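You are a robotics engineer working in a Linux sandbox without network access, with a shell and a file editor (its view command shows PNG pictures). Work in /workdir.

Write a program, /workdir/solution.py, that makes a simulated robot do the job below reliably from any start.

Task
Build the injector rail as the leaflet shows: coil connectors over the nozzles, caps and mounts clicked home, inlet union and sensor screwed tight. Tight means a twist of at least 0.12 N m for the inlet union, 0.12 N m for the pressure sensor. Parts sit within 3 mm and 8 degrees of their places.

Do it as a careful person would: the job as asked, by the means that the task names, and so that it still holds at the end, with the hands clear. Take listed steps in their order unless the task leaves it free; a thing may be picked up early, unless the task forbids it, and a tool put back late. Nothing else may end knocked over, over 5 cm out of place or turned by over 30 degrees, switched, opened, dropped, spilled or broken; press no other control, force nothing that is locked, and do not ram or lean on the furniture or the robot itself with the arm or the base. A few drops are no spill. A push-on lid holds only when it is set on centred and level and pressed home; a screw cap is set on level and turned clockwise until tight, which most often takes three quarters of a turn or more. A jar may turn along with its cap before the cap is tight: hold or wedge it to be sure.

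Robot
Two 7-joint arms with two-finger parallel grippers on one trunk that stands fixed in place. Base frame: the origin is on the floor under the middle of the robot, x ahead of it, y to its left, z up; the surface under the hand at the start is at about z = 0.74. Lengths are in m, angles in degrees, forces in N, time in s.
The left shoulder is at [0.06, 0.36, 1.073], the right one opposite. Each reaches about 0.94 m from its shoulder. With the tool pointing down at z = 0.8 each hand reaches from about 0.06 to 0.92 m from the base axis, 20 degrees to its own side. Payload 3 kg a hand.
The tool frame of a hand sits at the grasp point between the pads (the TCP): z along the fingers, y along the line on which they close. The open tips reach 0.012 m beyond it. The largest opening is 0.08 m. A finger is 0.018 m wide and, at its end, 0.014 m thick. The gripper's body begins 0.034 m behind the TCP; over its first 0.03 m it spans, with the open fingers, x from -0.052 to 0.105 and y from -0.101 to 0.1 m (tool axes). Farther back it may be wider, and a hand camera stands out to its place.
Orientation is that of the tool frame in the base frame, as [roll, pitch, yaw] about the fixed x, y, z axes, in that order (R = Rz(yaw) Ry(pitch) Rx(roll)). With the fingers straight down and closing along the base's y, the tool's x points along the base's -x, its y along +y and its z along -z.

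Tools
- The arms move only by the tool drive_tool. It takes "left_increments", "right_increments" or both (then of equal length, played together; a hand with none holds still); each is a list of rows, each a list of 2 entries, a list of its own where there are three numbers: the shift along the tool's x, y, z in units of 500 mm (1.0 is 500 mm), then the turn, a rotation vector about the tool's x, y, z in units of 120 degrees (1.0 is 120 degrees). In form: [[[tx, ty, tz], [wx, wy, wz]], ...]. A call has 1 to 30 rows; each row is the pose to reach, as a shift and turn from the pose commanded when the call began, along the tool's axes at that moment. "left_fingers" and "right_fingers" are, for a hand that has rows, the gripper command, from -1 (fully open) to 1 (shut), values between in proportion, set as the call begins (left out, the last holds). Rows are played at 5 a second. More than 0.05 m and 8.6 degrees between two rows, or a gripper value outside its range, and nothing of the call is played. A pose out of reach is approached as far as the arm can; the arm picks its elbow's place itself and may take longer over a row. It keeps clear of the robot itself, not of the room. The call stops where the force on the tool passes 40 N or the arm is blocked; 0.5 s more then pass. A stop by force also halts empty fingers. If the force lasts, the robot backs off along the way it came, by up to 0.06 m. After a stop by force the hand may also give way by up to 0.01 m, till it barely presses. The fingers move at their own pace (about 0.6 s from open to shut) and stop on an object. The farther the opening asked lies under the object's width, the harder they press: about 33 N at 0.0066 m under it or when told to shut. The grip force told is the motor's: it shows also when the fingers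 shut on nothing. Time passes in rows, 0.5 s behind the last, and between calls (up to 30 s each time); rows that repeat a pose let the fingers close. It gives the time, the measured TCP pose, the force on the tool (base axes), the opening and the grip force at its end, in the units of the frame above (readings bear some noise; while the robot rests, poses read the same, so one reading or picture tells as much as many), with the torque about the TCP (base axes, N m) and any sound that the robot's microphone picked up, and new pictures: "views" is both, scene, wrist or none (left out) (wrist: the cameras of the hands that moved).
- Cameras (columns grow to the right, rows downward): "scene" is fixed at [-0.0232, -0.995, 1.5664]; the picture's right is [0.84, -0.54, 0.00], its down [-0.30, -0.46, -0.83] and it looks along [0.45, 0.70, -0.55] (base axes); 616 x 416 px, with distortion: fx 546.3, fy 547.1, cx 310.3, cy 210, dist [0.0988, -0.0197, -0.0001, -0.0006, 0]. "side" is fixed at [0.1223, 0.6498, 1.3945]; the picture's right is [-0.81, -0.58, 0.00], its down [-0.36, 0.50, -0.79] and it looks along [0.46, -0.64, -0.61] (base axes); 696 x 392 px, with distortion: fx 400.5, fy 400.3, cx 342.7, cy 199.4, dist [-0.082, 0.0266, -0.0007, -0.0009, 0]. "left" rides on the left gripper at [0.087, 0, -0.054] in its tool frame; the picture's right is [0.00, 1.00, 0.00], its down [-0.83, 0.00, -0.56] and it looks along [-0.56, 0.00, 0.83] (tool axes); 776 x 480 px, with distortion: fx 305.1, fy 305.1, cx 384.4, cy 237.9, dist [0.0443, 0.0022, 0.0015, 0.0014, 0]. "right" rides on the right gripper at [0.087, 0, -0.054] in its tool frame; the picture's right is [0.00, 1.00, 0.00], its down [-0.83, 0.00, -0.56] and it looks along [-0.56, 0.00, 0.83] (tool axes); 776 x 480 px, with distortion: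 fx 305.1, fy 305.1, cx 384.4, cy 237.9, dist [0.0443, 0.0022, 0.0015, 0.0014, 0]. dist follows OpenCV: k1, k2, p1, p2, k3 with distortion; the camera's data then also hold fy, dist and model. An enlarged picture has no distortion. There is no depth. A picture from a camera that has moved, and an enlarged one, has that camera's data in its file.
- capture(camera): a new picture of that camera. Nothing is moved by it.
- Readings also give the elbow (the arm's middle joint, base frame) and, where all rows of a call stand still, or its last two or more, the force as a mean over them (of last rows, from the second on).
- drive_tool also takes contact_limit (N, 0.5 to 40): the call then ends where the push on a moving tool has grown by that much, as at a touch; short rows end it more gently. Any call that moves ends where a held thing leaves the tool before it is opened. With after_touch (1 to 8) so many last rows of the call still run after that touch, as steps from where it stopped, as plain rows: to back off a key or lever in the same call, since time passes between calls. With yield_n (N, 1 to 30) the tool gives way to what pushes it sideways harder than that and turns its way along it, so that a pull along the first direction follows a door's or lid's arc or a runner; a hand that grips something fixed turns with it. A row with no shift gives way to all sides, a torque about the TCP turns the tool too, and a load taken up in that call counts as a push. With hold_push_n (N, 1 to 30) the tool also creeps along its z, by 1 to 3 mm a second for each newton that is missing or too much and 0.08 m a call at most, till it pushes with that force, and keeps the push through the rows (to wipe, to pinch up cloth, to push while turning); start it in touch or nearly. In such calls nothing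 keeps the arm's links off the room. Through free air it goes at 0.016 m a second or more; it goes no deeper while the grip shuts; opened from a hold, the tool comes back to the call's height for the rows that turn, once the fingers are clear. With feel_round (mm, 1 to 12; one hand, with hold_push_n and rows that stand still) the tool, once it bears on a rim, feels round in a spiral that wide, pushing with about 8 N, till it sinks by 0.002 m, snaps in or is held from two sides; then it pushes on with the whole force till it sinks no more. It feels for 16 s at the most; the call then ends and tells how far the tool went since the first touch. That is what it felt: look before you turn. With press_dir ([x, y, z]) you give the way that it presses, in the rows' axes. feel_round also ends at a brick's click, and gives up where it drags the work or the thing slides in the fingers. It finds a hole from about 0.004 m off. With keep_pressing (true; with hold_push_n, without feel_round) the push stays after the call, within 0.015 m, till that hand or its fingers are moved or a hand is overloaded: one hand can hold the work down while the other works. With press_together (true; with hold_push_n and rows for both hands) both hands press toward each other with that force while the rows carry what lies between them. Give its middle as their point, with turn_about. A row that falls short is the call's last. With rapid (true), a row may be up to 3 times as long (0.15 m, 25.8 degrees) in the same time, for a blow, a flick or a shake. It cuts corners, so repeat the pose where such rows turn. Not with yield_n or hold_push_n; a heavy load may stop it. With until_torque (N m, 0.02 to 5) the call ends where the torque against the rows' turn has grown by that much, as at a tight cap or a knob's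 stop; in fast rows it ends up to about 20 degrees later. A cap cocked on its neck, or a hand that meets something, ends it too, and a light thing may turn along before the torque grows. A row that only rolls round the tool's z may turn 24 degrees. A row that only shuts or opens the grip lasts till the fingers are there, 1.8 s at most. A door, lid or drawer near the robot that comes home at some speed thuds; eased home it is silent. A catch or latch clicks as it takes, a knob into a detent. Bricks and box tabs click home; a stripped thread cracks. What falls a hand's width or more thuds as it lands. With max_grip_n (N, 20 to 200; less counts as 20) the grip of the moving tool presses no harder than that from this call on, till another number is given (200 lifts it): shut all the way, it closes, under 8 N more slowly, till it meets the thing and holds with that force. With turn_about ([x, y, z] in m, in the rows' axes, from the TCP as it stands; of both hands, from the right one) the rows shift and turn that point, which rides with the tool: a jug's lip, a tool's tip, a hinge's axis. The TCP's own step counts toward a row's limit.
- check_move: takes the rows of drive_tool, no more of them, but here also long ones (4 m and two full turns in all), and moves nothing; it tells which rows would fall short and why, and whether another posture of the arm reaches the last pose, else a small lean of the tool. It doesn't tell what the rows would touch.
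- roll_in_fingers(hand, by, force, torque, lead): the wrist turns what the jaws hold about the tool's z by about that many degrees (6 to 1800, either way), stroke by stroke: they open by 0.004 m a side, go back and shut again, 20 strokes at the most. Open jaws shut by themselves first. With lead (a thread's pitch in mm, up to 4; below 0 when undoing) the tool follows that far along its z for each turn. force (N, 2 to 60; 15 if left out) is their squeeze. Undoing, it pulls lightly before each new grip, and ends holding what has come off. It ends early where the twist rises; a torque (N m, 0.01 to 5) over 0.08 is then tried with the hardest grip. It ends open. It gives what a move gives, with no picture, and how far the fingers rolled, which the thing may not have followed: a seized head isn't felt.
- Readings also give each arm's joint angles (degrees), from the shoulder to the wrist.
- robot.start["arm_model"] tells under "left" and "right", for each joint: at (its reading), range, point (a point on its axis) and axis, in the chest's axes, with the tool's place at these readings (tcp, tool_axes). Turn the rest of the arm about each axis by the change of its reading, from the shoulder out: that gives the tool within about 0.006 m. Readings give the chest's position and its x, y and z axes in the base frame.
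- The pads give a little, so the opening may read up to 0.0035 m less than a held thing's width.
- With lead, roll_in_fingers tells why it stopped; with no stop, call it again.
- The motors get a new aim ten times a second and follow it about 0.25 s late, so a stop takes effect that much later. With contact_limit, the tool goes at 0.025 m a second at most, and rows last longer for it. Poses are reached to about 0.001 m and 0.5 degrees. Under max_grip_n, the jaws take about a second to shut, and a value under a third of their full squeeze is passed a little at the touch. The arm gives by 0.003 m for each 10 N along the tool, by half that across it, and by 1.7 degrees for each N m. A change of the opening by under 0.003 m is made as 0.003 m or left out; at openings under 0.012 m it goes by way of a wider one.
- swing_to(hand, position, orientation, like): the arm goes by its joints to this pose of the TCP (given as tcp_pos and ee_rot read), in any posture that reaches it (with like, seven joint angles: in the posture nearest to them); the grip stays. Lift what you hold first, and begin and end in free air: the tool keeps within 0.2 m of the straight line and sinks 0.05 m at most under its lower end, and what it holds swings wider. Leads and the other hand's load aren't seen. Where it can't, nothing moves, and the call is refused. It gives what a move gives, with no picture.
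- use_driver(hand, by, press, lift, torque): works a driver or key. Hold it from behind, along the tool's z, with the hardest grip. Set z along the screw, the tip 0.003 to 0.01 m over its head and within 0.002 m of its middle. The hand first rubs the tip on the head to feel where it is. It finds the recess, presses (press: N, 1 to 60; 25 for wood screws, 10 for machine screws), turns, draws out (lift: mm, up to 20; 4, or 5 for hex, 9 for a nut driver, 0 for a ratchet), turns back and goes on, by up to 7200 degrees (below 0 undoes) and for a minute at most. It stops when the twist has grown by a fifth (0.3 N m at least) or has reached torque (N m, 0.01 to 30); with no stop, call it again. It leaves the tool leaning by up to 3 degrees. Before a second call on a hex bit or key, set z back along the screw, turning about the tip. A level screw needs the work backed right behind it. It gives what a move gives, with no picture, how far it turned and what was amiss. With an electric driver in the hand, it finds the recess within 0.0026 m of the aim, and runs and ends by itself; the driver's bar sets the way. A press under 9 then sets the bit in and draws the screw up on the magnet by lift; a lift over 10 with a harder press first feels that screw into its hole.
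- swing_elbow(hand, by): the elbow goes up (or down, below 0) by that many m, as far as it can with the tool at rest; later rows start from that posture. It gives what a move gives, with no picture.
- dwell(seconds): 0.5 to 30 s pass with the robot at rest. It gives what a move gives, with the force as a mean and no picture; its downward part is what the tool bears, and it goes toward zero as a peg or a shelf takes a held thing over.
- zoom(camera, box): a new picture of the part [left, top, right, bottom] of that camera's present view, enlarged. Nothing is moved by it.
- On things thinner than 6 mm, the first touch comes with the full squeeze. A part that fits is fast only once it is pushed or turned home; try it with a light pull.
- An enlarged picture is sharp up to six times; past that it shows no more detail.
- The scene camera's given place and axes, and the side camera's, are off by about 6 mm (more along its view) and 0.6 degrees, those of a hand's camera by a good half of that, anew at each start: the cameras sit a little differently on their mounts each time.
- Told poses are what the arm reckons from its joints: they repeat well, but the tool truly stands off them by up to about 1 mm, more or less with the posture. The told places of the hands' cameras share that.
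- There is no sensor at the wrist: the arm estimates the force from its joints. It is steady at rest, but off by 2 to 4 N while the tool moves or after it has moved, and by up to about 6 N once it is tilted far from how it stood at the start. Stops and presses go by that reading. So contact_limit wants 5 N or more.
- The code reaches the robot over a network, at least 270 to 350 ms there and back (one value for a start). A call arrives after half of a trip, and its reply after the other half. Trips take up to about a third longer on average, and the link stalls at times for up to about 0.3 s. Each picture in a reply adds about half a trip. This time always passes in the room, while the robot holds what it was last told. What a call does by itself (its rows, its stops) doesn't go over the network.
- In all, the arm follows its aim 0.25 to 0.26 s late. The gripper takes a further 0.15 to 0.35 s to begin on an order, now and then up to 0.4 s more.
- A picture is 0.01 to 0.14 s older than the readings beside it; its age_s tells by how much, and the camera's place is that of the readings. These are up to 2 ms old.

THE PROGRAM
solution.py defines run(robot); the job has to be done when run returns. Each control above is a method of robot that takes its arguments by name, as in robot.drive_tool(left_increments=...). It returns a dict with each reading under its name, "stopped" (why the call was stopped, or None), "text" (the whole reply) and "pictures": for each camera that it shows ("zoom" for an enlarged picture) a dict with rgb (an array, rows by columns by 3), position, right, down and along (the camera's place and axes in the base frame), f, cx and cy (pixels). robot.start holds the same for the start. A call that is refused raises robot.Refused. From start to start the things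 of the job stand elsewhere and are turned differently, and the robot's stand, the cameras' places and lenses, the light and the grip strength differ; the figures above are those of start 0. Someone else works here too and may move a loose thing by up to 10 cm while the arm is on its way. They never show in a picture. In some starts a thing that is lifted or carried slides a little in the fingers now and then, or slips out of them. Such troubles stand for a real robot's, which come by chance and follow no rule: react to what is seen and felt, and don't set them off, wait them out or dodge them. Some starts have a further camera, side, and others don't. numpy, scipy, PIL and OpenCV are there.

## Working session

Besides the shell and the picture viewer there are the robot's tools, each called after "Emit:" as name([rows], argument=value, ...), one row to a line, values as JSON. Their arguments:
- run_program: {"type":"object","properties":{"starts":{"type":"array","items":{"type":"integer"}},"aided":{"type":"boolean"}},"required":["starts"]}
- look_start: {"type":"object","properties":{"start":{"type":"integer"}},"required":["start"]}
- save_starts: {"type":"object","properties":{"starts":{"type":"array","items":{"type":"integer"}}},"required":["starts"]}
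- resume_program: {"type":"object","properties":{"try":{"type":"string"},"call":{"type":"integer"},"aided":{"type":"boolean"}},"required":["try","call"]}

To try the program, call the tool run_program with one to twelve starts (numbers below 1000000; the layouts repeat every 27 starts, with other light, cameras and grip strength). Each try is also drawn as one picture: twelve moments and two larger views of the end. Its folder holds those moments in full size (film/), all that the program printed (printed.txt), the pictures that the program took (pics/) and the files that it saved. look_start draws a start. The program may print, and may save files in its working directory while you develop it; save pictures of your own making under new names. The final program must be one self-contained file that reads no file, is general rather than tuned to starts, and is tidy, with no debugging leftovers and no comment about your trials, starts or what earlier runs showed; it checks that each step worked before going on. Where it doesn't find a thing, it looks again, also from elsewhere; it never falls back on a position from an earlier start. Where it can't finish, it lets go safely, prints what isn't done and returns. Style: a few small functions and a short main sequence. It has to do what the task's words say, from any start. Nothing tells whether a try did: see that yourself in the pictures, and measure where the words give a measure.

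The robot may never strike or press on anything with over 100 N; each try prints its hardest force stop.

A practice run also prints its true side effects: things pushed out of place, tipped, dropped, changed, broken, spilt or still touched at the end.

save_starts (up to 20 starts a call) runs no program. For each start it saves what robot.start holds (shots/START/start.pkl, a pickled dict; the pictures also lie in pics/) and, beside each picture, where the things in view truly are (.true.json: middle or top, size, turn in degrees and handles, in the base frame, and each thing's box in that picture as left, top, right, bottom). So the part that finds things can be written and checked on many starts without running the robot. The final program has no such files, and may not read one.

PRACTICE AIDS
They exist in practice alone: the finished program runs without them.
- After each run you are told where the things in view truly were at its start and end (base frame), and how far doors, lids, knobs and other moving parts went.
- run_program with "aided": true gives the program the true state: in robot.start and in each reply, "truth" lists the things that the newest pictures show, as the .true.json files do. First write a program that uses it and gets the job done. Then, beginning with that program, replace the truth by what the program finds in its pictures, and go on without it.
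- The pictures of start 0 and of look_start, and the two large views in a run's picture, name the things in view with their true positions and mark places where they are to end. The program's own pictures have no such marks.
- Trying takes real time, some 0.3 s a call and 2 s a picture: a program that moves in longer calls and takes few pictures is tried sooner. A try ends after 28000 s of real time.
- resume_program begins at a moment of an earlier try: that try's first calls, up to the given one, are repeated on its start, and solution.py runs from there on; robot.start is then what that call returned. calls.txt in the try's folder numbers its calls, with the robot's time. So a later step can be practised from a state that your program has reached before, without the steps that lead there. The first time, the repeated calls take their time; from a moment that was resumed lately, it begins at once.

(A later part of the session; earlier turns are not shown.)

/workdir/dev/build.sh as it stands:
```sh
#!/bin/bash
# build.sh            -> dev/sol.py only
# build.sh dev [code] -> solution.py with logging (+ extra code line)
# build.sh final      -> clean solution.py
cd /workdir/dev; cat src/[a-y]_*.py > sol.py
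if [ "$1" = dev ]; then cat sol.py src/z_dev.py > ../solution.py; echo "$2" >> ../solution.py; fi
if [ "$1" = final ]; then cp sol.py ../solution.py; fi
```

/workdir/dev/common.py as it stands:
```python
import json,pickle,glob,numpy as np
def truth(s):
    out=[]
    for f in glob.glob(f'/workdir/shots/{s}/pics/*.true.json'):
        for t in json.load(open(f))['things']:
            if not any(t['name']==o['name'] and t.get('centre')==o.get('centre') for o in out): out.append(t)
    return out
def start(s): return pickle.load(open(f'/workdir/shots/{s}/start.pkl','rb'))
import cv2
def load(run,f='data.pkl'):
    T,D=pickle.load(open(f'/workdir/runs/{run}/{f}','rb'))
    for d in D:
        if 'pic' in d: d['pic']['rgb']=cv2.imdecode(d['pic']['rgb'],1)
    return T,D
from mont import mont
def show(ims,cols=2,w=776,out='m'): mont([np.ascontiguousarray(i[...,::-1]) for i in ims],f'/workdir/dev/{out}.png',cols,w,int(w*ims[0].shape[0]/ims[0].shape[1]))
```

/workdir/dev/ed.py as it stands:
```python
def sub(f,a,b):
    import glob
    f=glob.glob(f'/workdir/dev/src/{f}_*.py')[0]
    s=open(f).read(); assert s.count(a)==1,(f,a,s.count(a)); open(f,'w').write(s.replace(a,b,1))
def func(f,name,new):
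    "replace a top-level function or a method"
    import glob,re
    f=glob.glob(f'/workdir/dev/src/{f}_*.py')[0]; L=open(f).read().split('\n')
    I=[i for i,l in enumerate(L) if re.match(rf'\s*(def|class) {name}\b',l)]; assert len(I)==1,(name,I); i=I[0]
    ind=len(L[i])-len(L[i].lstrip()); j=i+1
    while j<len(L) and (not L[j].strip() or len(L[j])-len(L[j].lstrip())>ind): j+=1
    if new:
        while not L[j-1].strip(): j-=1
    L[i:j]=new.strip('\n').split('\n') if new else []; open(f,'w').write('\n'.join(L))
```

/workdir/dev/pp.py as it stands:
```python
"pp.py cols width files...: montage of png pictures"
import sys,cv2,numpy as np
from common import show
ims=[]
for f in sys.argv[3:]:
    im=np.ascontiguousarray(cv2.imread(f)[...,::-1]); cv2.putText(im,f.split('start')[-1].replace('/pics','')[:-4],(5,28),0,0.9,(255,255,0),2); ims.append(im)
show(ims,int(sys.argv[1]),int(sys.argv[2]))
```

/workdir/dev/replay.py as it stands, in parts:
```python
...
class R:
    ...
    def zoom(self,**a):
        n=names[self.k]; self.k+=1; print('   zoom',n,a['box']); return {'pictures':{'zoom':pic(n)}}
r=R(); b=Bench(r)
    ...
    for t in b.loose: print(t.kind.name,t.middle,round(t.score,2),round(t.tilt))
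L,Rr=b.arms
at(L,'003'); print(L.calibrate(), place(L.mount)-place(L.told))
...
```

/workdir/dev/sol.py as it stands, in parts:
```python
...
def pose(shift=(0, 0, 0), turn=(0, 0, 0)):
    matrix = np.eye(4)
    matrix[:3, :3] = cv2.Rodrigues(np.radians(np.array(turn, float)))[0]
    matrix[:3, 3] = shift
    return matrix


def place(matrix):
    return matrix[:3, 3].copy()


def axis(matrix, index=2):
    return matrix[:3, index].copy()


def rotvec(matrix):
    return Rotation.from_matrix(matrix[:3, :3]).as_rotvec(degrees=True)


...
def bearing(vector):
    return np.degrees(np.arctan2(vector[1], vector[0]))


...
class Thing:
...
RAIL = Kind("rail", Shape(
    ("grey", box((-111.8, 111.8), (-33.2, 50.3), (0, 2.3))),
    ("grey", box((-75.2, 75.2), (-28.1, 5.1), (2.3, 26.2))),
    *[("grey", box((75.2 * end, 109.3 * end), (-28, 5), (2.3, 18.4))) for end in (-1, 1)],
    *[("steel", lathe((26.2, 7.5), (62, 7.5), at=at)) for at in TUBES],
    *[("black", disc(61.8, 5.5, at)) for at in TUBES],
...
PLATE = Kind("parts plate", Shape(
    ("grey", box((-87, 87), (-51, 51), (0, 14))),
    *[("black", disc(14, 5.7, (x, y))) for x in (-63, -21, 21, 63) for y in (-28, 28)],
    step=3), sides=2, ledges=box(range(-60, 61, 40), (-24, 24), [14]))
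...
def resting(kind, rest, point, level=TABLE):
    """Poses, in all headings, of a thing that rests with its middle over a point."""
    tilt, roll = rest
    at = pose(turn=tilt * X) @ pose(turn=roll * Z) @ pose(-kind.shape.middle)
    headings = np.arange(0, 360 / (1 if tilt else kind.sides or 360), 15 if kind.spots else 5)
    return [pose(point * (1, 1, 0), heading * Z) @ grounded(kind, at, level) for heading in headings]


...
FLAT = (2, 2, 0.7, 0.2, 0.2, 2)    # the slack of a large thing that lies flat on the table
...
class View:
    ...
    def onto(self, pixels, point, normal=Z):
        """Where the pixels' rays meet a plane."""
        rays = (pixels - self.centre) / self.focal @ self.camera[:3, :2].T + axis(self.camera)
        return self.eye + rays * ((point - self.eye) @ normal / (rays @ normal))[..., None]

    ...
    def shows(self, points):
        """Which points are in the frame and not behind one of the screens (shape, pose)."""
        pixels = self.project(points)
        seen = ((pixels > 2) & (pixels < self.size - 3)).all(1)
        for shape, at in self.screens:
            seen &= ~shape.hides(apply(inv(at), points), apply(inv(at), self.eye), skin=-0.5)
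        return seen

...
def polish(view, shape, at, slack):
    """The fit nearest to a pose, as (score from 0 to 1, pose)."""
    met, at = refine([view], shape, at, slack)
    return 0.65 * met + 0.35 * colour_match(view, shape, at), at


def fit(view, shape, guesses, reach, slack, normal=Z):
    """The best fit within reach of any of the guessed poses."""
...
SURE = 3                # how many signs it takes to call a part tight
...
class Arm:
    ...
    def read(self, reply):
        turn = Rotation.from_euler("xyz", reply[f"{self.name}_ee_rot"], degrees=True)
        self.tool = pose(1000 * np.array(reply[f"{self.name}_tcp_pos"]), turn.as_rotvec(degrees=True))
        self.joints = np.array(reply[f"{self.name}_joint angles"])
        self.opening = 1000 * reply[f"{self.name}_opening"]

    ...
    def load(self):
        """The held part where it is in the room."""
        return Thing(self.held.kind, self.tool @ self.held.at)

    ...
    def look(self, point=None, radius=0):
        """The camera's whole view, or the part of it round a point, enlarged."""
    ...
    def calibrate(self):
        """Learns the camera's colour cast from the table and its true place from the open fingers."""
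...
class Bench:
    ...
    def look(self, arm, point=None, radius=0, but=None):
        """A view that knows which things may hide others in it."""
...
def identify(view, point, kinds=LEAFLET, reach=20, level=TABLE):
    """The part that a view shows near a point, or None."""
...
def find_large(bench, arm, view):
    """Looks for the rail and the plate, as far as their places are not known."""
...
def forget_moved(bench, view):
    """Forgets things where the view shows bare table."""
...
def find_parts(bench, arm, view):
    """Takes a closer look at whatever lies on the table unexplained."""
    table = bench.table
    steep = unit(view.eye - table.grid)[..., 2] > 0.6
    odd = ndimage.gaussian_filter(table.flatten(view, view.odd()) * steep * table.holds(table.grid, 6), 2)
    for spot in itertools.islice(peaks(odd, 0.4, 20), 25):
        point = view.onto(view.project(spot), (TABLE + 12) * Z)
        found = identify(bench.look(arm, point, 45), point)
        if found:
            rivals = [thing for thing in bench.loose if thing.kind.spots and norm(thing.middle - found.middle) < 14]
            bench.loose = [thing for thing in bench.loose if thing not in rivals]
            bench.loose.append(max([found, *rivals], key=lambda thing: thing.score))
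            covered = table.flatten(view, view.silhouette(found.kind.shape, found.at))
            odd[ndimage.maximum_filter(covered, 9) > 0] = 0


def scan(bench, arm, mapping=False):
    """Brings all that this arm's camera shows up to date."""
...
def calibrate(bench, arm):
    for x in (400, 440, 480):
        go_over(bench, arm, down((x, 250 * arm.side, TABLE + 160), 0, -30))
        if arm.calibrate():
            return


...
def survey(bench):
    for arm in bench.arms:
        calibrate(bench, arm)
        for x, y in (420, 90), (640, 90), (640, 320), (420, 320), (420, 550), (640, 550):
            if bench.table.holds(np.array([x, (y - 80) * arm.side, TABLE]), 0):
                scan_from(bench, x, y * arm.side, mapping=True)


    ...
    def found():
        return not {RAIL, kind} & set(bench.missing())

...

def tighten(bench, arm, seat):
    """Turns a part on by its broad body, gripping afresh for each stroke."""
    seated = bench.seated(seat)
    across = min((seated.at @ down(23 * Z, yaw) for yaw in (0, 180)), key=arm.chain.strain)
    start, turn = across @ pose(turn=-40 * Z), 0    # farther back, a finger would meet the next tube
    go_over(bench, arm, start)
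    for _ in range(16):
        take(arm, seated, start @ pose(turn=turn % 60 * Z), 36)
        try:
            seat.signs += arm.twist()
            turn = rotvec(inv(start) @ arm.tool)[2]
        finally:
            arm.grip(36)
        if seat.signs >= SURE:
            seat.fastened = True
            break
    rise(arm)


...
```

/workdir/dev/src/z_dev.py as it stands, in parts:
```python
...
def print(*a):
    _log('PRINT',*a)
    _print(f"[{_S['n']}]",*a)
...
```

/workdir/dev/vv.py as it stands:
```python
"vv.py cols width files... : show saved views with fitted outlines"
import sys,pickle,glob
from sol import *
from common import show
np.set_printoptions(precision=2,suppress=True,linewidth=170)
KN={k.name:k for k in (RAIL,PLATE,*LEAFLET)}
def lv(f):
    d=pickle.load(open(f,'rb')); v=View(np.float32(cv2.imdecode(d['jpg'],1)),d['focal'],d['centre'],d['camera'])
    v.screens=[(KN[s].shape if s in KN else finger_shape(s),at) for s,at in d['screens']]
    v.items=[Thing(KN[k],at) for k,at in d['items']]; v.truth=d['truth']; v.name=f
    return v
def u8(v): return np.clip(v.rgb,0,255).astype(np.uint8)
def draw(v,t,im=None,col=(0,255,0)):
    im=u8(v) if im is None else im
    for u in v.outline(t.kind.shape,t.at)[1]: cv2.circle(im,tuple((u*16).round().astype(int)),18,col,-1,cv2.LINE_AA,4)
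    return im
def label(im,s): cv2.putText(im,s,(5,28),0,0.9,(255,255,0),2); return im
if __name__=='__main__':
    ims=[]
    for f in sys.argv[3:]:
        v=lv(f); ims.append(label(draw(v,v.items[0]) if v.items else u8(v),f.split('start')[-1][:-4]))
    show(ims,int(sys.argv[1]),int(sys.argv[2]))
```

```bash
cd /workdir/dev; ./lg 045_start372 252 300 "identify" | cut -c1-220 | grep -v "F \[-\?[0-9.]*, -\?[0-9.]*, -\?[0-2]\.[0-9]\] op [0-9.]* [0-9.]* \[\]"; python - <<'E'
import glob,re
for f in sorted(glob.glob('../runs/04[25]_*/log.txt')):
    L=open(f).read().split('\n'); out=[]; tw=False
    for l in L:
        if 'TWIST' in l: tw=True
        if tw and 'sight_rail' in l: out.append(re.sub(' +',' ',l.split('sight_rail')[1])); tw=False
    print(f.split('start')[1][:3],' |'.join(out))
E
```

```text
[252 621s] < drive_tool left [554.6 44.6 44.8] F [-4.7, 3.9, 14.6] op 19.1 41.1 []
[253 628s] < drive_tool left [556.4 42.9 44.7] F [-0.4, -0.4, 0.2] op 19.3 40.7 ['stopped in row 16 (left hand): the torque grew by the amount asked; the commanded pose is now the measured one']
[253 628s] TWIST 0 13.5
[258 637s] < drive_tool left [554.7 44.3 44.7] F [-3.6, 1.3, 15.1] op 19.3 41.2 []
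[259 641s] < drive_tool left [556.4 44.1 42.8] F [2.1, -0.2, 13.2] op 19.8 41.5 []
[260 643s] < drive_tool left [555.7 44. 42.7] F [2.2, -0.9, 3.9] op 19.8 41.4 []
[260 643s] TWIST 0 14.7
[265 652s] < drive_tool left [554.7 43.5 44.3] F [-6.6, 3.4, 16.0] op 19.4 41.0 []
[266 654s] < drive_tool left [555.8 42.7 44.1] F [-1.0, 1.2, 0.5] op 19.4 41.3 ['stopped in row 4 (left hand): the torque grew by the amount asked; the commanded pose is now the measured one']
[266 654s] TWIST 1 1.7
[271 662s] < drive_tool left [554.7 44.6 44.6] F [-5.3, 3.9, 15.2] op 19.3 41.7 []
[272 664s] < drive_tool left [555.6 44.6 44.6] F [-1.6, 0.5, 0.9] op 19.3 41.1 ['stopped in row 3 (left hand): the torque grew by the amount asked; the commanded pose is now the measured one']
[272 664s] TWIST 1 0.5
[277 673s] < drive_tool left [554.7 43.6 45. ] F [-4.4, 3.4, 14.4] op 19.1 40.4 []
[278 674s] < drive_tool left [555.3 43.6 45. ] F [-1.0, 0.2, 1.9] op 18.9 40.7 ['stopped in row 3 (left hand): the torque grew by the amount asked; the commanded pose is now the measured one']
[278 674s] TWIST 1 1.9
[280 678s] INSPECT inlet union(-96, -11.5)
[281 678s] fit sight_rail 0.38 [-1. 21.1 0. ] [-0. -0. -7.3]
[281 678s] PRINT Setback: the rail is not where it was.
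[281 678s] LOOK_ROUND inlet union
[281 678s] SCAN left [555.9 43.4 135. ] y-15 p1
348  0.72 [3.3 0.3 0.7] [-0.1 -0.1 0.1] | 0.67 [ 1.9 1.7 -0.6] [ 0.2 0.1 -0.1] | 0.68 [ 1.8 -0.2 -0.4] [ 0.2 -0. -0.4]
349  0.69 [ 1.3 -1. -0.4] [-0.3 -0.1 -0.7] | 0.67 [4. 2.9 0.3] [-0.2 -0.1 0.1]
350  0.73 [3.5 8.8 0.3] [ 0.2 -0. -5.1] | 0.64 [ 0.8 -1.4 0.9] [ 0.2 -0. -0.6]
351  0.63 [-0.3 -2. -0.5] [ 0.1 -0. -0.4] | 0.65 [ 1.2 0.2 -0.5] [ 0. 0.4 -0.9]
352  0.69 [0.9 1.8 0.1] [-0.1 0.2 -1. ] | 0.69 [-0.6 -0.7 -0.6] [0.2 0.1 0.3] | 0.68 [-0.7 -0.5 -0.4] [ 0.2 0.1 -0.2]
353  0.71 [ 0.7 0.5 -0.4] [-0.1 -0. -0.8] | 0.67 [ 0.9 -0.3 0.1] [ 0.1 0.1 -0.2]
354  0.63 [3.7 1.3 0.2] [ 0.1 0. -1.6] | 0.71 [ 0.3 0.3 -0.2] [ 0. -0.1 0.1]
355  0.66 [ 0.5 -1. -0.2] [-0. -0.2 -1. ] | 0.58 [ 3.1 -3.9 0.1] [ 0. 0. -0.6]
356  0.60 [ 9.5 -4.7 0.4] [ 0.2 -0. -1.3] | 0.62 [ 0.6 -1.1 -0.4] [ 0.4 0.1 -0.8]
357  0.68 [ 0.3 -0.7 -0.8] [ 0.1 0.1 -0.3] | 0.62 [ 6.4 -4.6 0.3] [ 0.2 0.1 -2.6]
358  0.63 [ 1.2 -0.9 -0.2] [-0.1 0.2 -0.5] | 0.70 [ 0.5 -0.1 -0.5] [-0.2 -0.1 -0.1]
359  0.69 [-0.9 -0.1 0. ] [ 0. -0.1 -1. ] | 0.63 [ 2.2 -2.4 0.9] [ 0.1 0.1 -1.3]
362  0.67 [ 1.4 -4.4 -0. ] [ 0. -0.1 -3. ] | 0.64 [5.7 4.5 0.2] [-0.1 0.1 -2. ]
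364  0.65 [ 1. 0.5 -0.2] [ 0. -0.1 -0.6] | 0.70 [ 0.6 0.7 -0.1] [ 0.1 0.2 -0.5]
372  0.38 [-1. 21.1 0. ] [-0. -0. -7.3] | 0.67 [ 0.6 -1.6 0.9] [-0.1 -0.1 -0.5]
373  0.65 [ 2.7 -0.1 0.6] [ 0.1 0.1 -1.4] | 0.62 [ 1.3 3.9 -0. ] [ 0.1 -0. -0.2]
374  0.62 [ 2.5 -2.3 0.1] [ 0.2 -0.1 -1.2] | 0.70 [ 0. -0.2 -0.6] [ 0.1 -0.1 -0.3]
375  0.73 [0.2 8.4 0.7] [ 0. 0. -5.5] | 0.67 [ 1.5 1.2 -0.2] [0.1 0.1 0.1]
376  0.68 [ 1.4 -0.4 -0.2] [-0.1 -0.1 -0.7] | 0.75 [ 2.9 2. -0.6] [ 0. 0.1 -0.3]
377  0.71 [ 5.4 7.4 -0.2] [ 0.2 -0. -3.4] | 0.64 [ 0.3 -2.1 0.6] [ 0.1 -0. -0.6]
378  0.67 [ 0.6 -1.1 -0.5] [ 0.1 0. -0.2] | 0.67 [ 1.3 -0.3 0.8] [ 0.2 0.2 -0.6]
379  0.64 [ 2.7 12.9 0.7] [-0.2 0.2 -7.3] | 0.68 [ 0.6 -0.5 -0.3] [0. 0.1 0.3]
380  0.71 [ 0.1 -0.5 0.4] [-0.1 -0.2 -1. ] | 0.66 [ 0.4 0.1 -0.3] [ 0.2 0.1 -0.2] | 0.66 [-0.5 -0. -0.3] [0.1 0.2 0.4]
381  0.43 [24.1 3.4 0. ] [ -0. -0.1 -10.2] | 0.70 [ 0.8 -0.2 -0.5] [ 0. -0.1 0.1]
```

```bash
cd /workdir/dev; for s in ../runs/040_* ../runs/042_* ../runs/045_*; do echo -n "${s##*start}:$(grep SURVEYED $s/log.txt | sed -E 's/.*SURVEYED//; s/real.*//; s/missing \[\]//') "; done; echo; python - <<'E'
import pickle,glob,numpy as np
np.set_printoptions(precision=0,suppress=True)
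for d in sorted(glob.glob('../runs/04[025]_*')):
    b=pickle.load(open(sorted(glob.glob(d+'/b*.pkl'))[-1],'rb'))
    x=[(k,at[:3,3]) for k,at in b['loose'] if k not in('rail','parts plate')]
    if x: print(d[-3:],x)
E
./lg 045_start364 0 62 "SCAN|missing" | grep -v "> None" | cut -c1-150; ./lg 045_start381 95 112 | cut -c1-200
```

```text
336: 18   337: 18   338: 18   339: 18   340: 18   341: 18   342: 18   343: 18   344: 18   345: 18   346: 18   347: 18   348: 18   349: 18   350: 18   351: 18   352: 18   353: 18   354: 18   355: 18   356: 18   357: 18   358: 18   359: 18   362: 18   364: 18   372: 18   373: 18   374: 18   375: 18   376: 18   377: 18   378: 18   379: 18   380: 18   381: 18   
341 [('cap', array([492., 198., 740.])), ('cap', array([671., 100., 740.])), ('cap', array([413., 242., 740.])), ('cap', array([736., 253., 740.])), ('coil', array([433.,  63., 766.]))]
342 [('coil', array([657.,  56., 740.])), ('pressure sensor', array([ 462., -239.,  752.])), ('coil', array([577.,  93., 740.])), ('cap', array([528.,  72., 740.])), ('cap', array([572., 248., 740.])), ('coil', array([676., 195., 740.])), ('coil', array([562., 344., 740.])), ('plunger', array([ 523., -199.,  740.])), ('cap', array([711., 265., 740.])), ('cap', array([761.,  88., 740.])), ('plunger', array([ 648., -167.,  740.])), ('plunger', array([ 508., -311.,  740.])), ('plunger', array([ 700., -462.,  740.]))]
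[8 7s] identify [607.9 269.9 12. ] -> coil@[606.3 267. 14.5] t0 h-145 0.94 [(0.65, 'coil'), (0.61, 'cap')]
[9 7s] identify [491. 55.4 12. ] -> coil@[490.2 52.3 14.2] t0 h-32 0.98 [(0.72, 'coil'), (0.61, 'coil')]
[10 7s] identify [491. 377.2 12. ] -> cap@[493.9 380.3 8.6] t0 h0 0.89 [(0.6, 'cap'), (0.5, 'cap')]
[11 7s] identify [527.4 -27. 12. ] -> cap@[532.2 -31.1 8.2] t0 h0 1.02 [(0.74, 'cap'), (0.64, 'cap')]
[12 7s] identify [389.5 187.6 12. ] -> cap@[394. 192.7 8.2] t0 h0 1.05 [(0.74, 'cap'), (0.61, 'cap')]
[13 7s] identify [586.8 -82.5 12. ] -> plunger@[595.2 -89.9 17.1] t0 h0 1.09 [(0.79, 'plunger'), (0.55, 'plunger')]
[16 36s] identify [720.6 352.3 12. ] -> coil@[718.4 354.5 14.5] t0 h-112 0.92 [(0.66, 'coil'), (0.55, 'coil')]
[17 36s] identify [ 707.2 -141.8 12. ] -> pressure sensor@[ 708. -145. 11.6] t90 h113 0.93 [(0.68, 'pressure sensor'), (0.44, 'plunger')]
[18 36s] identify [714.9 199.1 12. ] -> coil@[709.4 190.4 13.9] t0 h-17 1.01 [(0.71, 'coil'), (0.56, 'coil')]
[19 36s] identify [745.5 -82.5 12. ] -> inlet union@[749.1 -86.9 10.4] t100 h100 0.93 [(0.69, 'inlet union'), (0.68, 'inlet union')]
[20 36s] identify [714.9 287.2 12. ] -> cap@[716.6 289.2 8.4] t0 h0 0.88 [(0.63, 'cap'), (0.55, 'cap')]
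[21 36s] identify [ 668.9 -149.5 12. ] -> plunger@[ 663.2 -133.7 17.2] t0 h-1 1.09 [(0.8, 'plunger'), (0.63, 'plunger')]
[22 36s] identify [ 672.7 -187.8 12. ] -> plunger@[ 666.6 -172.7 17.1] t0 h-0 1.09 [(0.8, 'plunger'), (0.58, 'plunger')]
[23 36s] identify [ 686.1 -239.5 12. ] -> plunger@[ 680.6 -224.9 17.1] t0 h0 1.1 [(0.79, 'plunger'), (0.57, 'plunger')]
[51 93s] identify [ 422.1 -340.3 12. ] -> rubber mount@[ 425.5 -348. 10.2] t90 h150 0.94 [(0.7, 'rubber mount'), (0.53, 'cap')]
[54 96s] identify [ 722.5 -286.7 12. ] -> rubber mount@[ 726.1 -292.4 9.9] t90 h27 1.02 [(0.75, 'rubber mount'), (0.5, 'cap')]
[96 202s] INSPECT rubber mount(-62, 35.6)
[97 202s] fit sight_rail 0.66 [-0.2 0.3 0.2] [ 0. -0.2 -0.2]
[98 202s] presence rubber mount 0.41
[98 202s] PICK rubber mount@[ 602.8 -394.8 9.8] t90 h45 right [ 607.3 -399.4 14.4] y-45 p0 30.00
[101 212s] identify [ 602.8 -394.8 9.8] -> rubber mount@[ 602.3 -395.1 9.6] t90 h45 0.94 [(0.72, 'rubber mount'), (0.45, 'rubber mount')]
[103 219s] < drive_tool right [ 606.3 -399.8 26.2] F [-0.8, 0.9, 0.0] op 30.2 0.0 ['stopped in row 3 (right hand): touch']
[103 219s] PRINT Setback: the right hand met something beside the rubber mount.
[103 219s] LOOK_ROUND rubber mount
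[104 221s] SCAN right [ 606.6 -399.3 134.5] y-45 p-0
[105 221s] missing [] large ['parts plate@[ 589. -287.9 7.7] t0 h98', 'rail@[489.6 50.7 31.2] t0 h91'] table 316 -588 608 [868 868 866 866 866 874 874 874 872 872 972 998]
[105 221s] PICK rubber mount@[ 602.3 -395.1 9.6] t90 h45 right [ 606.9 -399.7 14.2] y135 p0 30.00
[107 227s] identify [ 602.3 -395.1 9.6] -> None None [(0.59, 'rubber mount'), (0.38, 'rubber mount')]
[107 227s] PRINT Setback: the rubber mount is not where it was.
[107 227s] LOOK_ROUND rubber mount
[107 227s] SCAN right [ 606.9 -399.2 134.8] y135 p-0
[109 227s] identify [ 602.3 -396.3 12. ] -> None None [(0.59, 'rubber mount'), (0.5, 'plunger')]
[110 227s] identify [ 617.3 -385.1 12. ] -> None None [(0.58, 'rubber mount'), (0.5, 'plunger')]
[111 227s] identify [ 583.5 -390.7 12. ] -> None None [(0.6, 'plunger'), (0.58, 'rubber mount')]
[111 227s] missing ['rubber mount'] large ['parts plate@[ 589. -287.9 7.7] t0 h98', 'rail@[489.6 50.7 31.2] t0 h91'] table 316 -588 608 [868 868 866 866 866 874 874 874 872 872 972 998]
[112 235s] SCAN right [ 570. -438.1 229.9] y0 p0
```

```bash
cd /workdir/dev; for s in ../runs/040_* ../runs/042_* ../runs/045_*; do echo "${s##*start}:$(grep -m1 -o "parts plate@[^']*" $s/log.txt | tr -s ' ' | cut -c13-)"; done | paste - - - - ; ls ../runs/045_start381/*scan.pkl | head -12; python - <<'E'
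from vv import *
b=pickle.load(open('../runs/045_start381/survey.pkl','rb'))
pl=Thing(PLATE,[at for k,at in b['loose'] if k=='parts plate'][0])
ims=[]
for f in sorted(glob.glob('../runs/045_start381/*scan.pkl'))[:13]:
    v=lv(f); v.screens=[s for s in v.screens if s[0] is not PLATE.shape]
    sh=v.shows(pl.cloud).mean()
    if sh>0.1:
        s,at=fit(v,PLATE.shape,resting(PLATE,(0,0),pl.middle),70,FLAT)
        print(f[-14:],round(sh,2),'old',round(polish(v,PLATE.shape,pl.at,FLAT)[0],2),'new',round(s,2),place(at),bearing(axis(at,0)),norm(v.eye-pl.middle))
        ims.append(label(draw(v,pl),f[-14:]))
show(ims[:4],2,700)
E
```

```text
336:[ 673.9 -233.4 8. ] t0 h90	337:[ 572.9 -233.7 7.6] t0 h90	338:[ 676.9 -236.2 7.6] t0 h90	339:[ 575.3 -334.1 8.5] t0 h90
340:[ 624.6 -232.3 7.8] t0 h90	341:[ 573.7 -333.7 7.7] t0 h90	342:[ 625.6 -283.4 7.5] t0 h90	343:[ 573.6 -233.4 7.7] t0 h90
344:[ 671.9 -232.3 6.8] t0 h90	345:[ 575. -183.8 8. ] t0 h90	346:[ 573.1 -334.6 8.1] t0 h90	347:[623.5 -84.6 8.1] t0 h90
348:[ 574.6 -185.5 8.4] t0 h90	349:[ 575.9 -234.1 7.9] t0 h90	350:[ 625.5 -181.6 7.2] t0 h90	351:[ 623.4 -280.4 6.9] t0 h90
352:[ 625.3 -384.1 7.9] t0 h90	353:[ 573.1 -282.9 7.4] t0 h90	354:[ 589. -288.4 7.8] t0 h98	355:[ 673. -134.7 8.9] t0 h90
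356:[ 572.9 -280.9 6.9] t0 h90	357:[ 621. -179.2 6.4] t0 h90	358:[ 573.4 -184.3 7.8] t0 h90	359:[ 573.9 -133.6 7.8] t0 h90
362:[ 575.7 -329.6 7.1] t0 h90	364:[ 574.5 -233.6 7.7] t0 h90	372:[ 575.3 -184.2 8.1] t0 h90	373:[ 574.1 -334.7 8.6] t0 h90
374:[624.3 -83.8 8. ] t0 h90	375:[ 574.3 -182. 7.4] t0 h90	376:[ 573.2 -232.2 7. ] t0 h90	377:[ 624.5 -180.8 6.7] t0 h90
378:[ 626. -281.9 7.4] t0 h90	379:[ 626.7 -381.2 7.4] t0 h90	380:[ 574.1 -284.7 7.8] t0 h90	381:[ 589. -287.9 7.7] t0 h98
../runs/045_start381/v0007_scan.pkl
../runs/045_start381/v0017_scan.pkl
../runs/045_start381/v0027_scan.pkl
../runs/045_start381/v0030_scan.pkl
../runs/045_start381/v0032_scan.pkl
../runs/045_start381/v0034_scan.pkl
../runs/045_start381/v0041_scan.pkl
../runs/045_start381/v0044_scan.pkl
../runs/045_start381/v0050_scan.pkl
../runs/045_start381/v0054_scan.pkl
../runs/045_start381/v0056_scan.pkl
../runs/045_start381/v0058_scan.pkl
v0007_scan.pkl 0.82 old 0.83 new 0.82 [ 588.94 -287.87  740.72] 97.51813318968648 530.9771977021863
v0041_scan.pkl 0.97 old 0.8 new 0.79 [ 589.31 -287.19  740.84] 97.54506864915191 429.10883629488876
v0044_scan.pkl 0.9 old 0.74 new 0.74 [ 590.06 -287.1   740.56] 97.63573778224229 345.6447531766962
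v0050_scan.pkl 0.93 old 0.77 new 0.76 [ 588.95 -289.03  740.96] 97.612668101326 284.2170248050454
v0054_scan.pkl 1.0 old 0.79 new 0.78 [ 587.64 -287.92  740.9 ] 97.5690685544445 380.8944388194187
v0056_scan.pkl 0.97 old 0.79 new 0.78 [ 587.47 -287.05  741.  ] 97.75022048616033 414.17406658493843
v0058_scan.pkl 0.94 old 0.77 new 0.76 [ 588.17 -289.88  741.71] 97.66210187526347 329.2722906794855
v0105_scan.pkl 0.52 old 0.71 new 0.7 [ 588.46 -289.07  741.23] 97.40257257985192 195.75277749598914
```

View /workdir/dev/m.png

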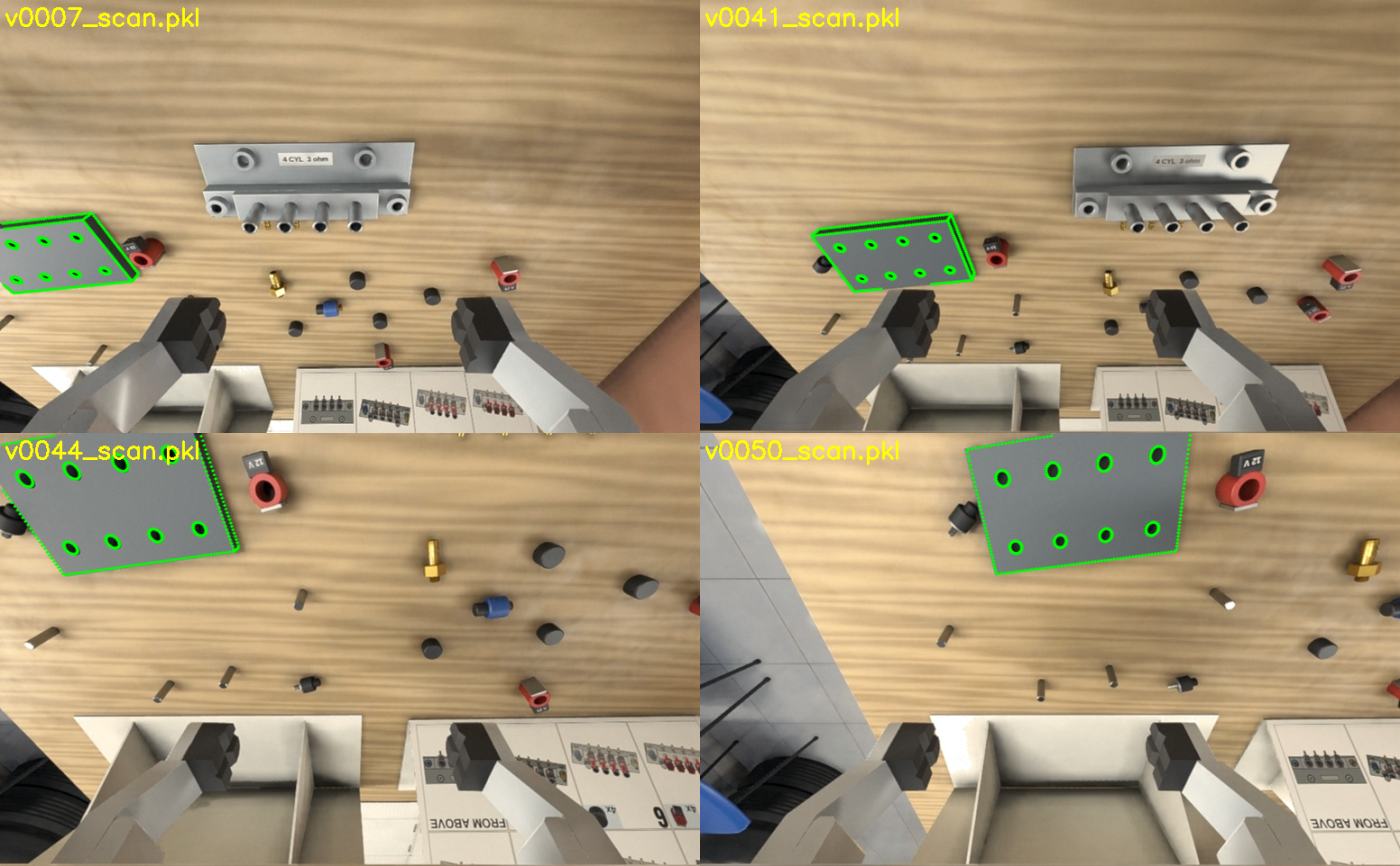

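```bash
cd /workdir/dev; cat > replay2.py <<'E'
exec(open('replay.py').read().split("L,Rr=b.arms")[0].replace("print('   zoom',n,a['box']); ",""))
L,Rr=b.arms
at(L,'003'); L.calibrate(); at(Rr,'059'); Rr.calibrate()
def take(arm,n):
    at(arm,n); v=b.look(arm)
    if v.focal<400:
        forget_moved(b,v); find_large(b,arm,v); return
    p=v.onto(v.size/2,np.array([0,0,752.])); f=identify(v,p)
    print(n,p,f and (f.kind.name,f.middle,round(float(f.score),2),round(f.tilt)))
    if f:
        rivals=[t for t in b.loose if t.kind.spots and norm(t.middle-f.middle)<14]
        b.loose=[t for t in b.loose if t not in rivals]+[max([f,*rivals],key=lambda t:t.score)]
for n in names:
    if 8<=int(n)<=55: take(L,n)
print(len(b.loose))
E
python replay2.py | tail -24; grep identify ../runs/045_start364/log.txt | sed -n 15,36p | tr -s ' '| cut -c1-120; P=../runs/043_start364/pics; python pp.py 4 400 $P/019_zoom.png $P/025_zoom.png $P/030_zoom.png $P/031_zoom.png $P/034_zoom.png $P/047_zoom.png $P/055_zoom.png $P/574_zoom.png
```

```text
015 [390.1 187.  752. ] ('cap', array([394.2, 193.3, 748.2]), 1.04, 0)
016 [587.3 -81.7 752. ] ('plunger', array([595.1, -89.1, 757. ]), 1.09, 0)
020 [ 707.1 -139.1  752. ] ('pressure sensor', array([ 708. , -144.3,  751.5]), 0.92, 90)
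021 [720.6 351.8 752. ] ('coil', array([718.5, 355.2, 754.6]), 0.92, 0)
022 [715.8 198.4 752. ] ('coil', array([709.4, 190.9, 754. ]), 1.01, 0)
023 [745.9 -79.9 752. ] ('inlet union', array([749.1, -86.4, 750.2]), 0.93, 100)
025 [715.3 287.2 752. ] ('cap', array([716.7, 289.8, 748.4]), 0.87, 0)
026 [ 668.  -145.6  752. ] ('plunger', array([ 663.2, -133. ,  757.2]), 1.09, 0)
027 [ 671.6 -185.4  752. ] ('plunger', array([ 666.6, -171.9,  757.1]), 1.09, 0)
028 [ 685.4 -203.9  752. ] ('plunger', array([ 680.3, -223.4,  757.5]), 1.09, 0)
030 [699.6 321.5 752. ] None
031 [695.5 340.  752. ] None
035 [788.   50.6 752. ] None
036 [769.2  58.5 752. ] None
037 [709.5 222.5 752. ] None
041 [493.   89.5 752. ] None
045 [597.  300.3 752. ] None
048 [709.  234.3 752. ] None
049 [655.9 254.2 752. ] None
051 [707.4 383.  752. ] None
052 [615.  294.1 752. ] None
053 [727.2 379.3 752. ] None
055 [714.6 316.2 752. ] ('rubber mount', array([712.2, 298.6, 758.2]), 0.78, 0)
16
[24 36s] identify [699.6 325.5 12. ] -> None None [(0.5, 'coil'), (0.49, 'coil')]
[25 36s] identify [ 707.2 -118.9 12. ] -> None None [(0.4, 'plunger'), (0.39, 'plunger')]
[28 56s] identify [785.7 49.8 12. ] -> None None [(0.5, 'plunger'), (0.41, 'plunger')]
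[29 56s] identify [766.6 57.4 12. ] -> None None [(0.52, 'plunger'), (0.4, 'plunger')]
[30 56s] identify [709.1 222.1 12. ] -> None None [(0.41, 'plunger'), (0.38, 'plunger')]
[33 64s] identify [492.9 88.1 12. ] -> None None [(0.45, 'plunger'), (0.44, 'plunger')]
[36 69s] identify [598.3 298.1 12. ] -> None None [(0.43, 'plunger'), (0.42, 'plunger')]
[39 74s] identify [613.3 296.2 12. ] -> None None [(0.43, 'plunger'), (0.37, 'plunger')]
[40 74s] identify [657.4 183.2 12. ] -> None None [(0.49, 'plunger'), (0.45, 'rubber mount')]
[41 74s] identify [707.2 382.4 12. ] -> None None [(0.58, 'coil'), (0.44, 'coil')]
[42 74s] identify [709.1 233. 12. ] -> None None [(0.51, 'plunger'), (0.48, 'plunger')]
[43 74s] identify [726.3 378.5 12. ] -> None None [(0.51, 'coil'), (0.42, 'plunger')]
[51 93s] identify [ 422.1 -340.3 12. ] -> rubber mount@[ 425.5 -348. 10.2] t90 h150 0.94 [(0.7, 'rubber mount'), (0.53, 
[54 96s] identify [ 722.5 -286.7 12. ] -> rubber mount@[ 726.1 -292.4 9.9] t90 h27 1.02 [(0.75, 'rubber mount'), (0.5, '
[63 108s] identify [655.5 -65.1 12. ] -> None None [(0.44, 'plunger'), (0.39, 'plunger')]
[65 112s] identify [ 726.1 -292.4 9.9] -> rubber mount@[ 725.9 -292.6 9.8] t90 h27 1.03 [(0.77, 'rubber mount'), (0.5, '
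[96 186s] identify [ 425.5 -348. 10.2] -> rubber mount@[ 424.6 -347.5 9.7] t90 h151 1.08 [(0.77, 'rubber mount'), (0.51,
[126 256s] identify [749.1 -86.9 10.4] -> inlet union@[749. -88.4 9.8] t101 h99 0.96 [(0.68, 'inlet union'), (0.68, 'inl
[239 572s] identify [ 708. -145. 11.6] -> pressure sensor@[ 707.2 -145.6 11.5] t90 h113 1.02 [(0.72, 'pressure sensor'),
[358 882s] identify [ 666.6 -172.7 17.1] -> plunger@[ 666.2 -173.7 17.1] t0 h-0 1.0 [(0.68, 'plunger'), (0.37, 'plunger'
[378 924s] identify [595.2 -89.9 17.1] -> plunger@[594.3 -89.3 17. ] t0 h1 1.03 [(0.74, 'plunger'), (0.44, 'plunger')]
[385 936s] identify [581.6 -96.6 12. ] -> plunger@[ 580.1 -107.7 5.1] t90 h-40 1.0 [(0.75, 'plunger'), (0.29, 'rubber mo
```

View /workdir/dev/m.png

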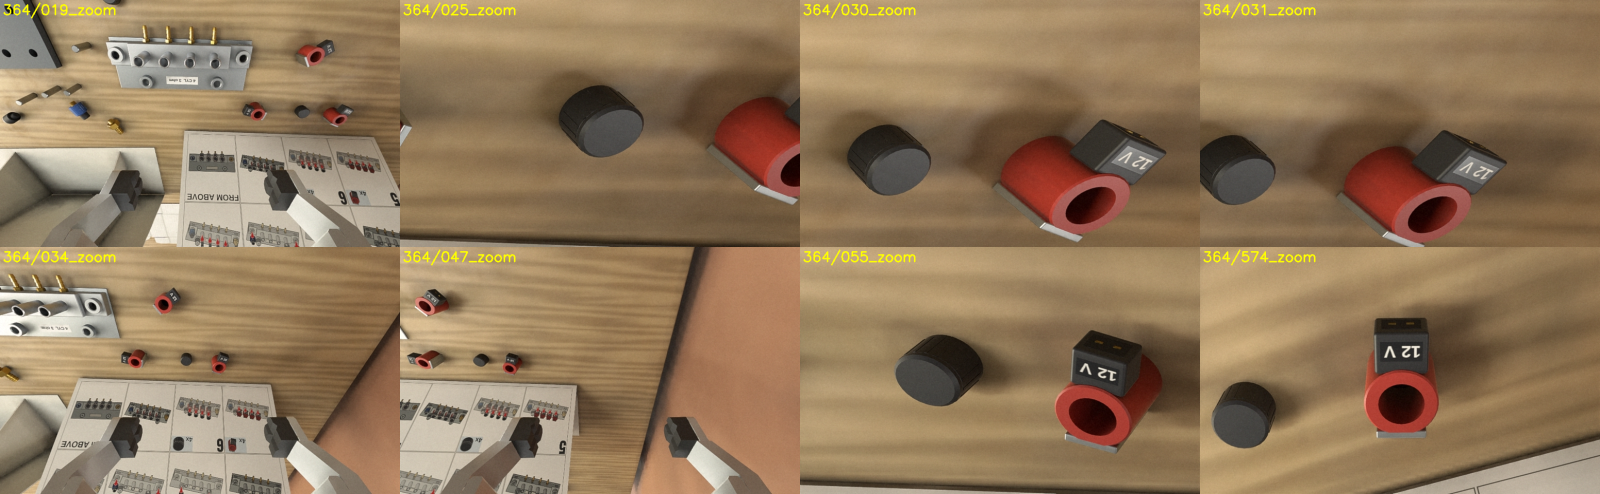

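```bash
cd /workdir/dev; cp -r src src_043; cat > e_046.py <<'E'
from ed import *
sub('e','''            rivals = [thing for thing in bench.loose if thing.kind.spots and norm(thing.middle - found.middle) < 14]
''','''            rivals = [thing for thing in bench.loose
                      if thing.kind.spots and norm((thing.middle - found.middle)[:2]) < 14]
''')
sub('g','''def tighten(bench, arm, seat):
''','''def turns_along(bench, arm, seat):
    """Whether the rail is seen to have turned with a part, which takes more twist than the job asks for."""
    rail, pivot = bench.rail, pose((*seat.spot, 0))
    guesses = [rail.at @ pivot @ pose(turn=-turn * Z) @ inv(pivot) for turn in range(0, 22, 2)]
    score, at = fit(bench.look(arm, but=rail), RAIL.shape, guesses, 4, FLAT)
    return score > 0.48 and rotvec(inv(rail.at) @ at)[2] < -5


def tighten(bench, arm, seat):
''')
sub('g','''        if seat.signs >= SURE:
''','''        if seat.signs >= SURE or turns_along(bench, arm, seat):
''')
E
python e_046.py; ./build.sh dev; diff -r src src_043 | head -40
```

```text
diff -r src/e_bench.py src_043/e_bench.py
196,197c196
<             rivals = [thing for thing in bench.loose
<                       if thing.kind.spots and norm((thing.middle - found.middle)[:2]) < 14]
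---
>             rivals = [thing for thing in bench.loose if thing.kind.spots and norm(thing.middle - found.middle) < 14]
diff -r src/g_steps.py src_043/g_steps.py
293,300d292
< def turns_along(bench, arm, seat):
<     """Whether the rail is seen to have turned with a part, which takes more twist than the job asks for."""
<     rail, pivot = bench.rail, pose((*seat.spot, 0))
<     guesses = [rail.at @ pivot @ pose(turn=-turn * Z) @ inv(pivot) for turn in range(0, 22, 2)]
<     score, at = fit(bench.look(arm, but=rail), RAIL.shape, guesses, 4, FLAT)
<     return score > 0.48 and rotvec(inv(rail.at) @ at)[2] < -5
< 
< 
314c306
<         if seat.signs >= SURE or turns_along(bench, arm, seat):
---
>         if seat.signs >= SURE:
```

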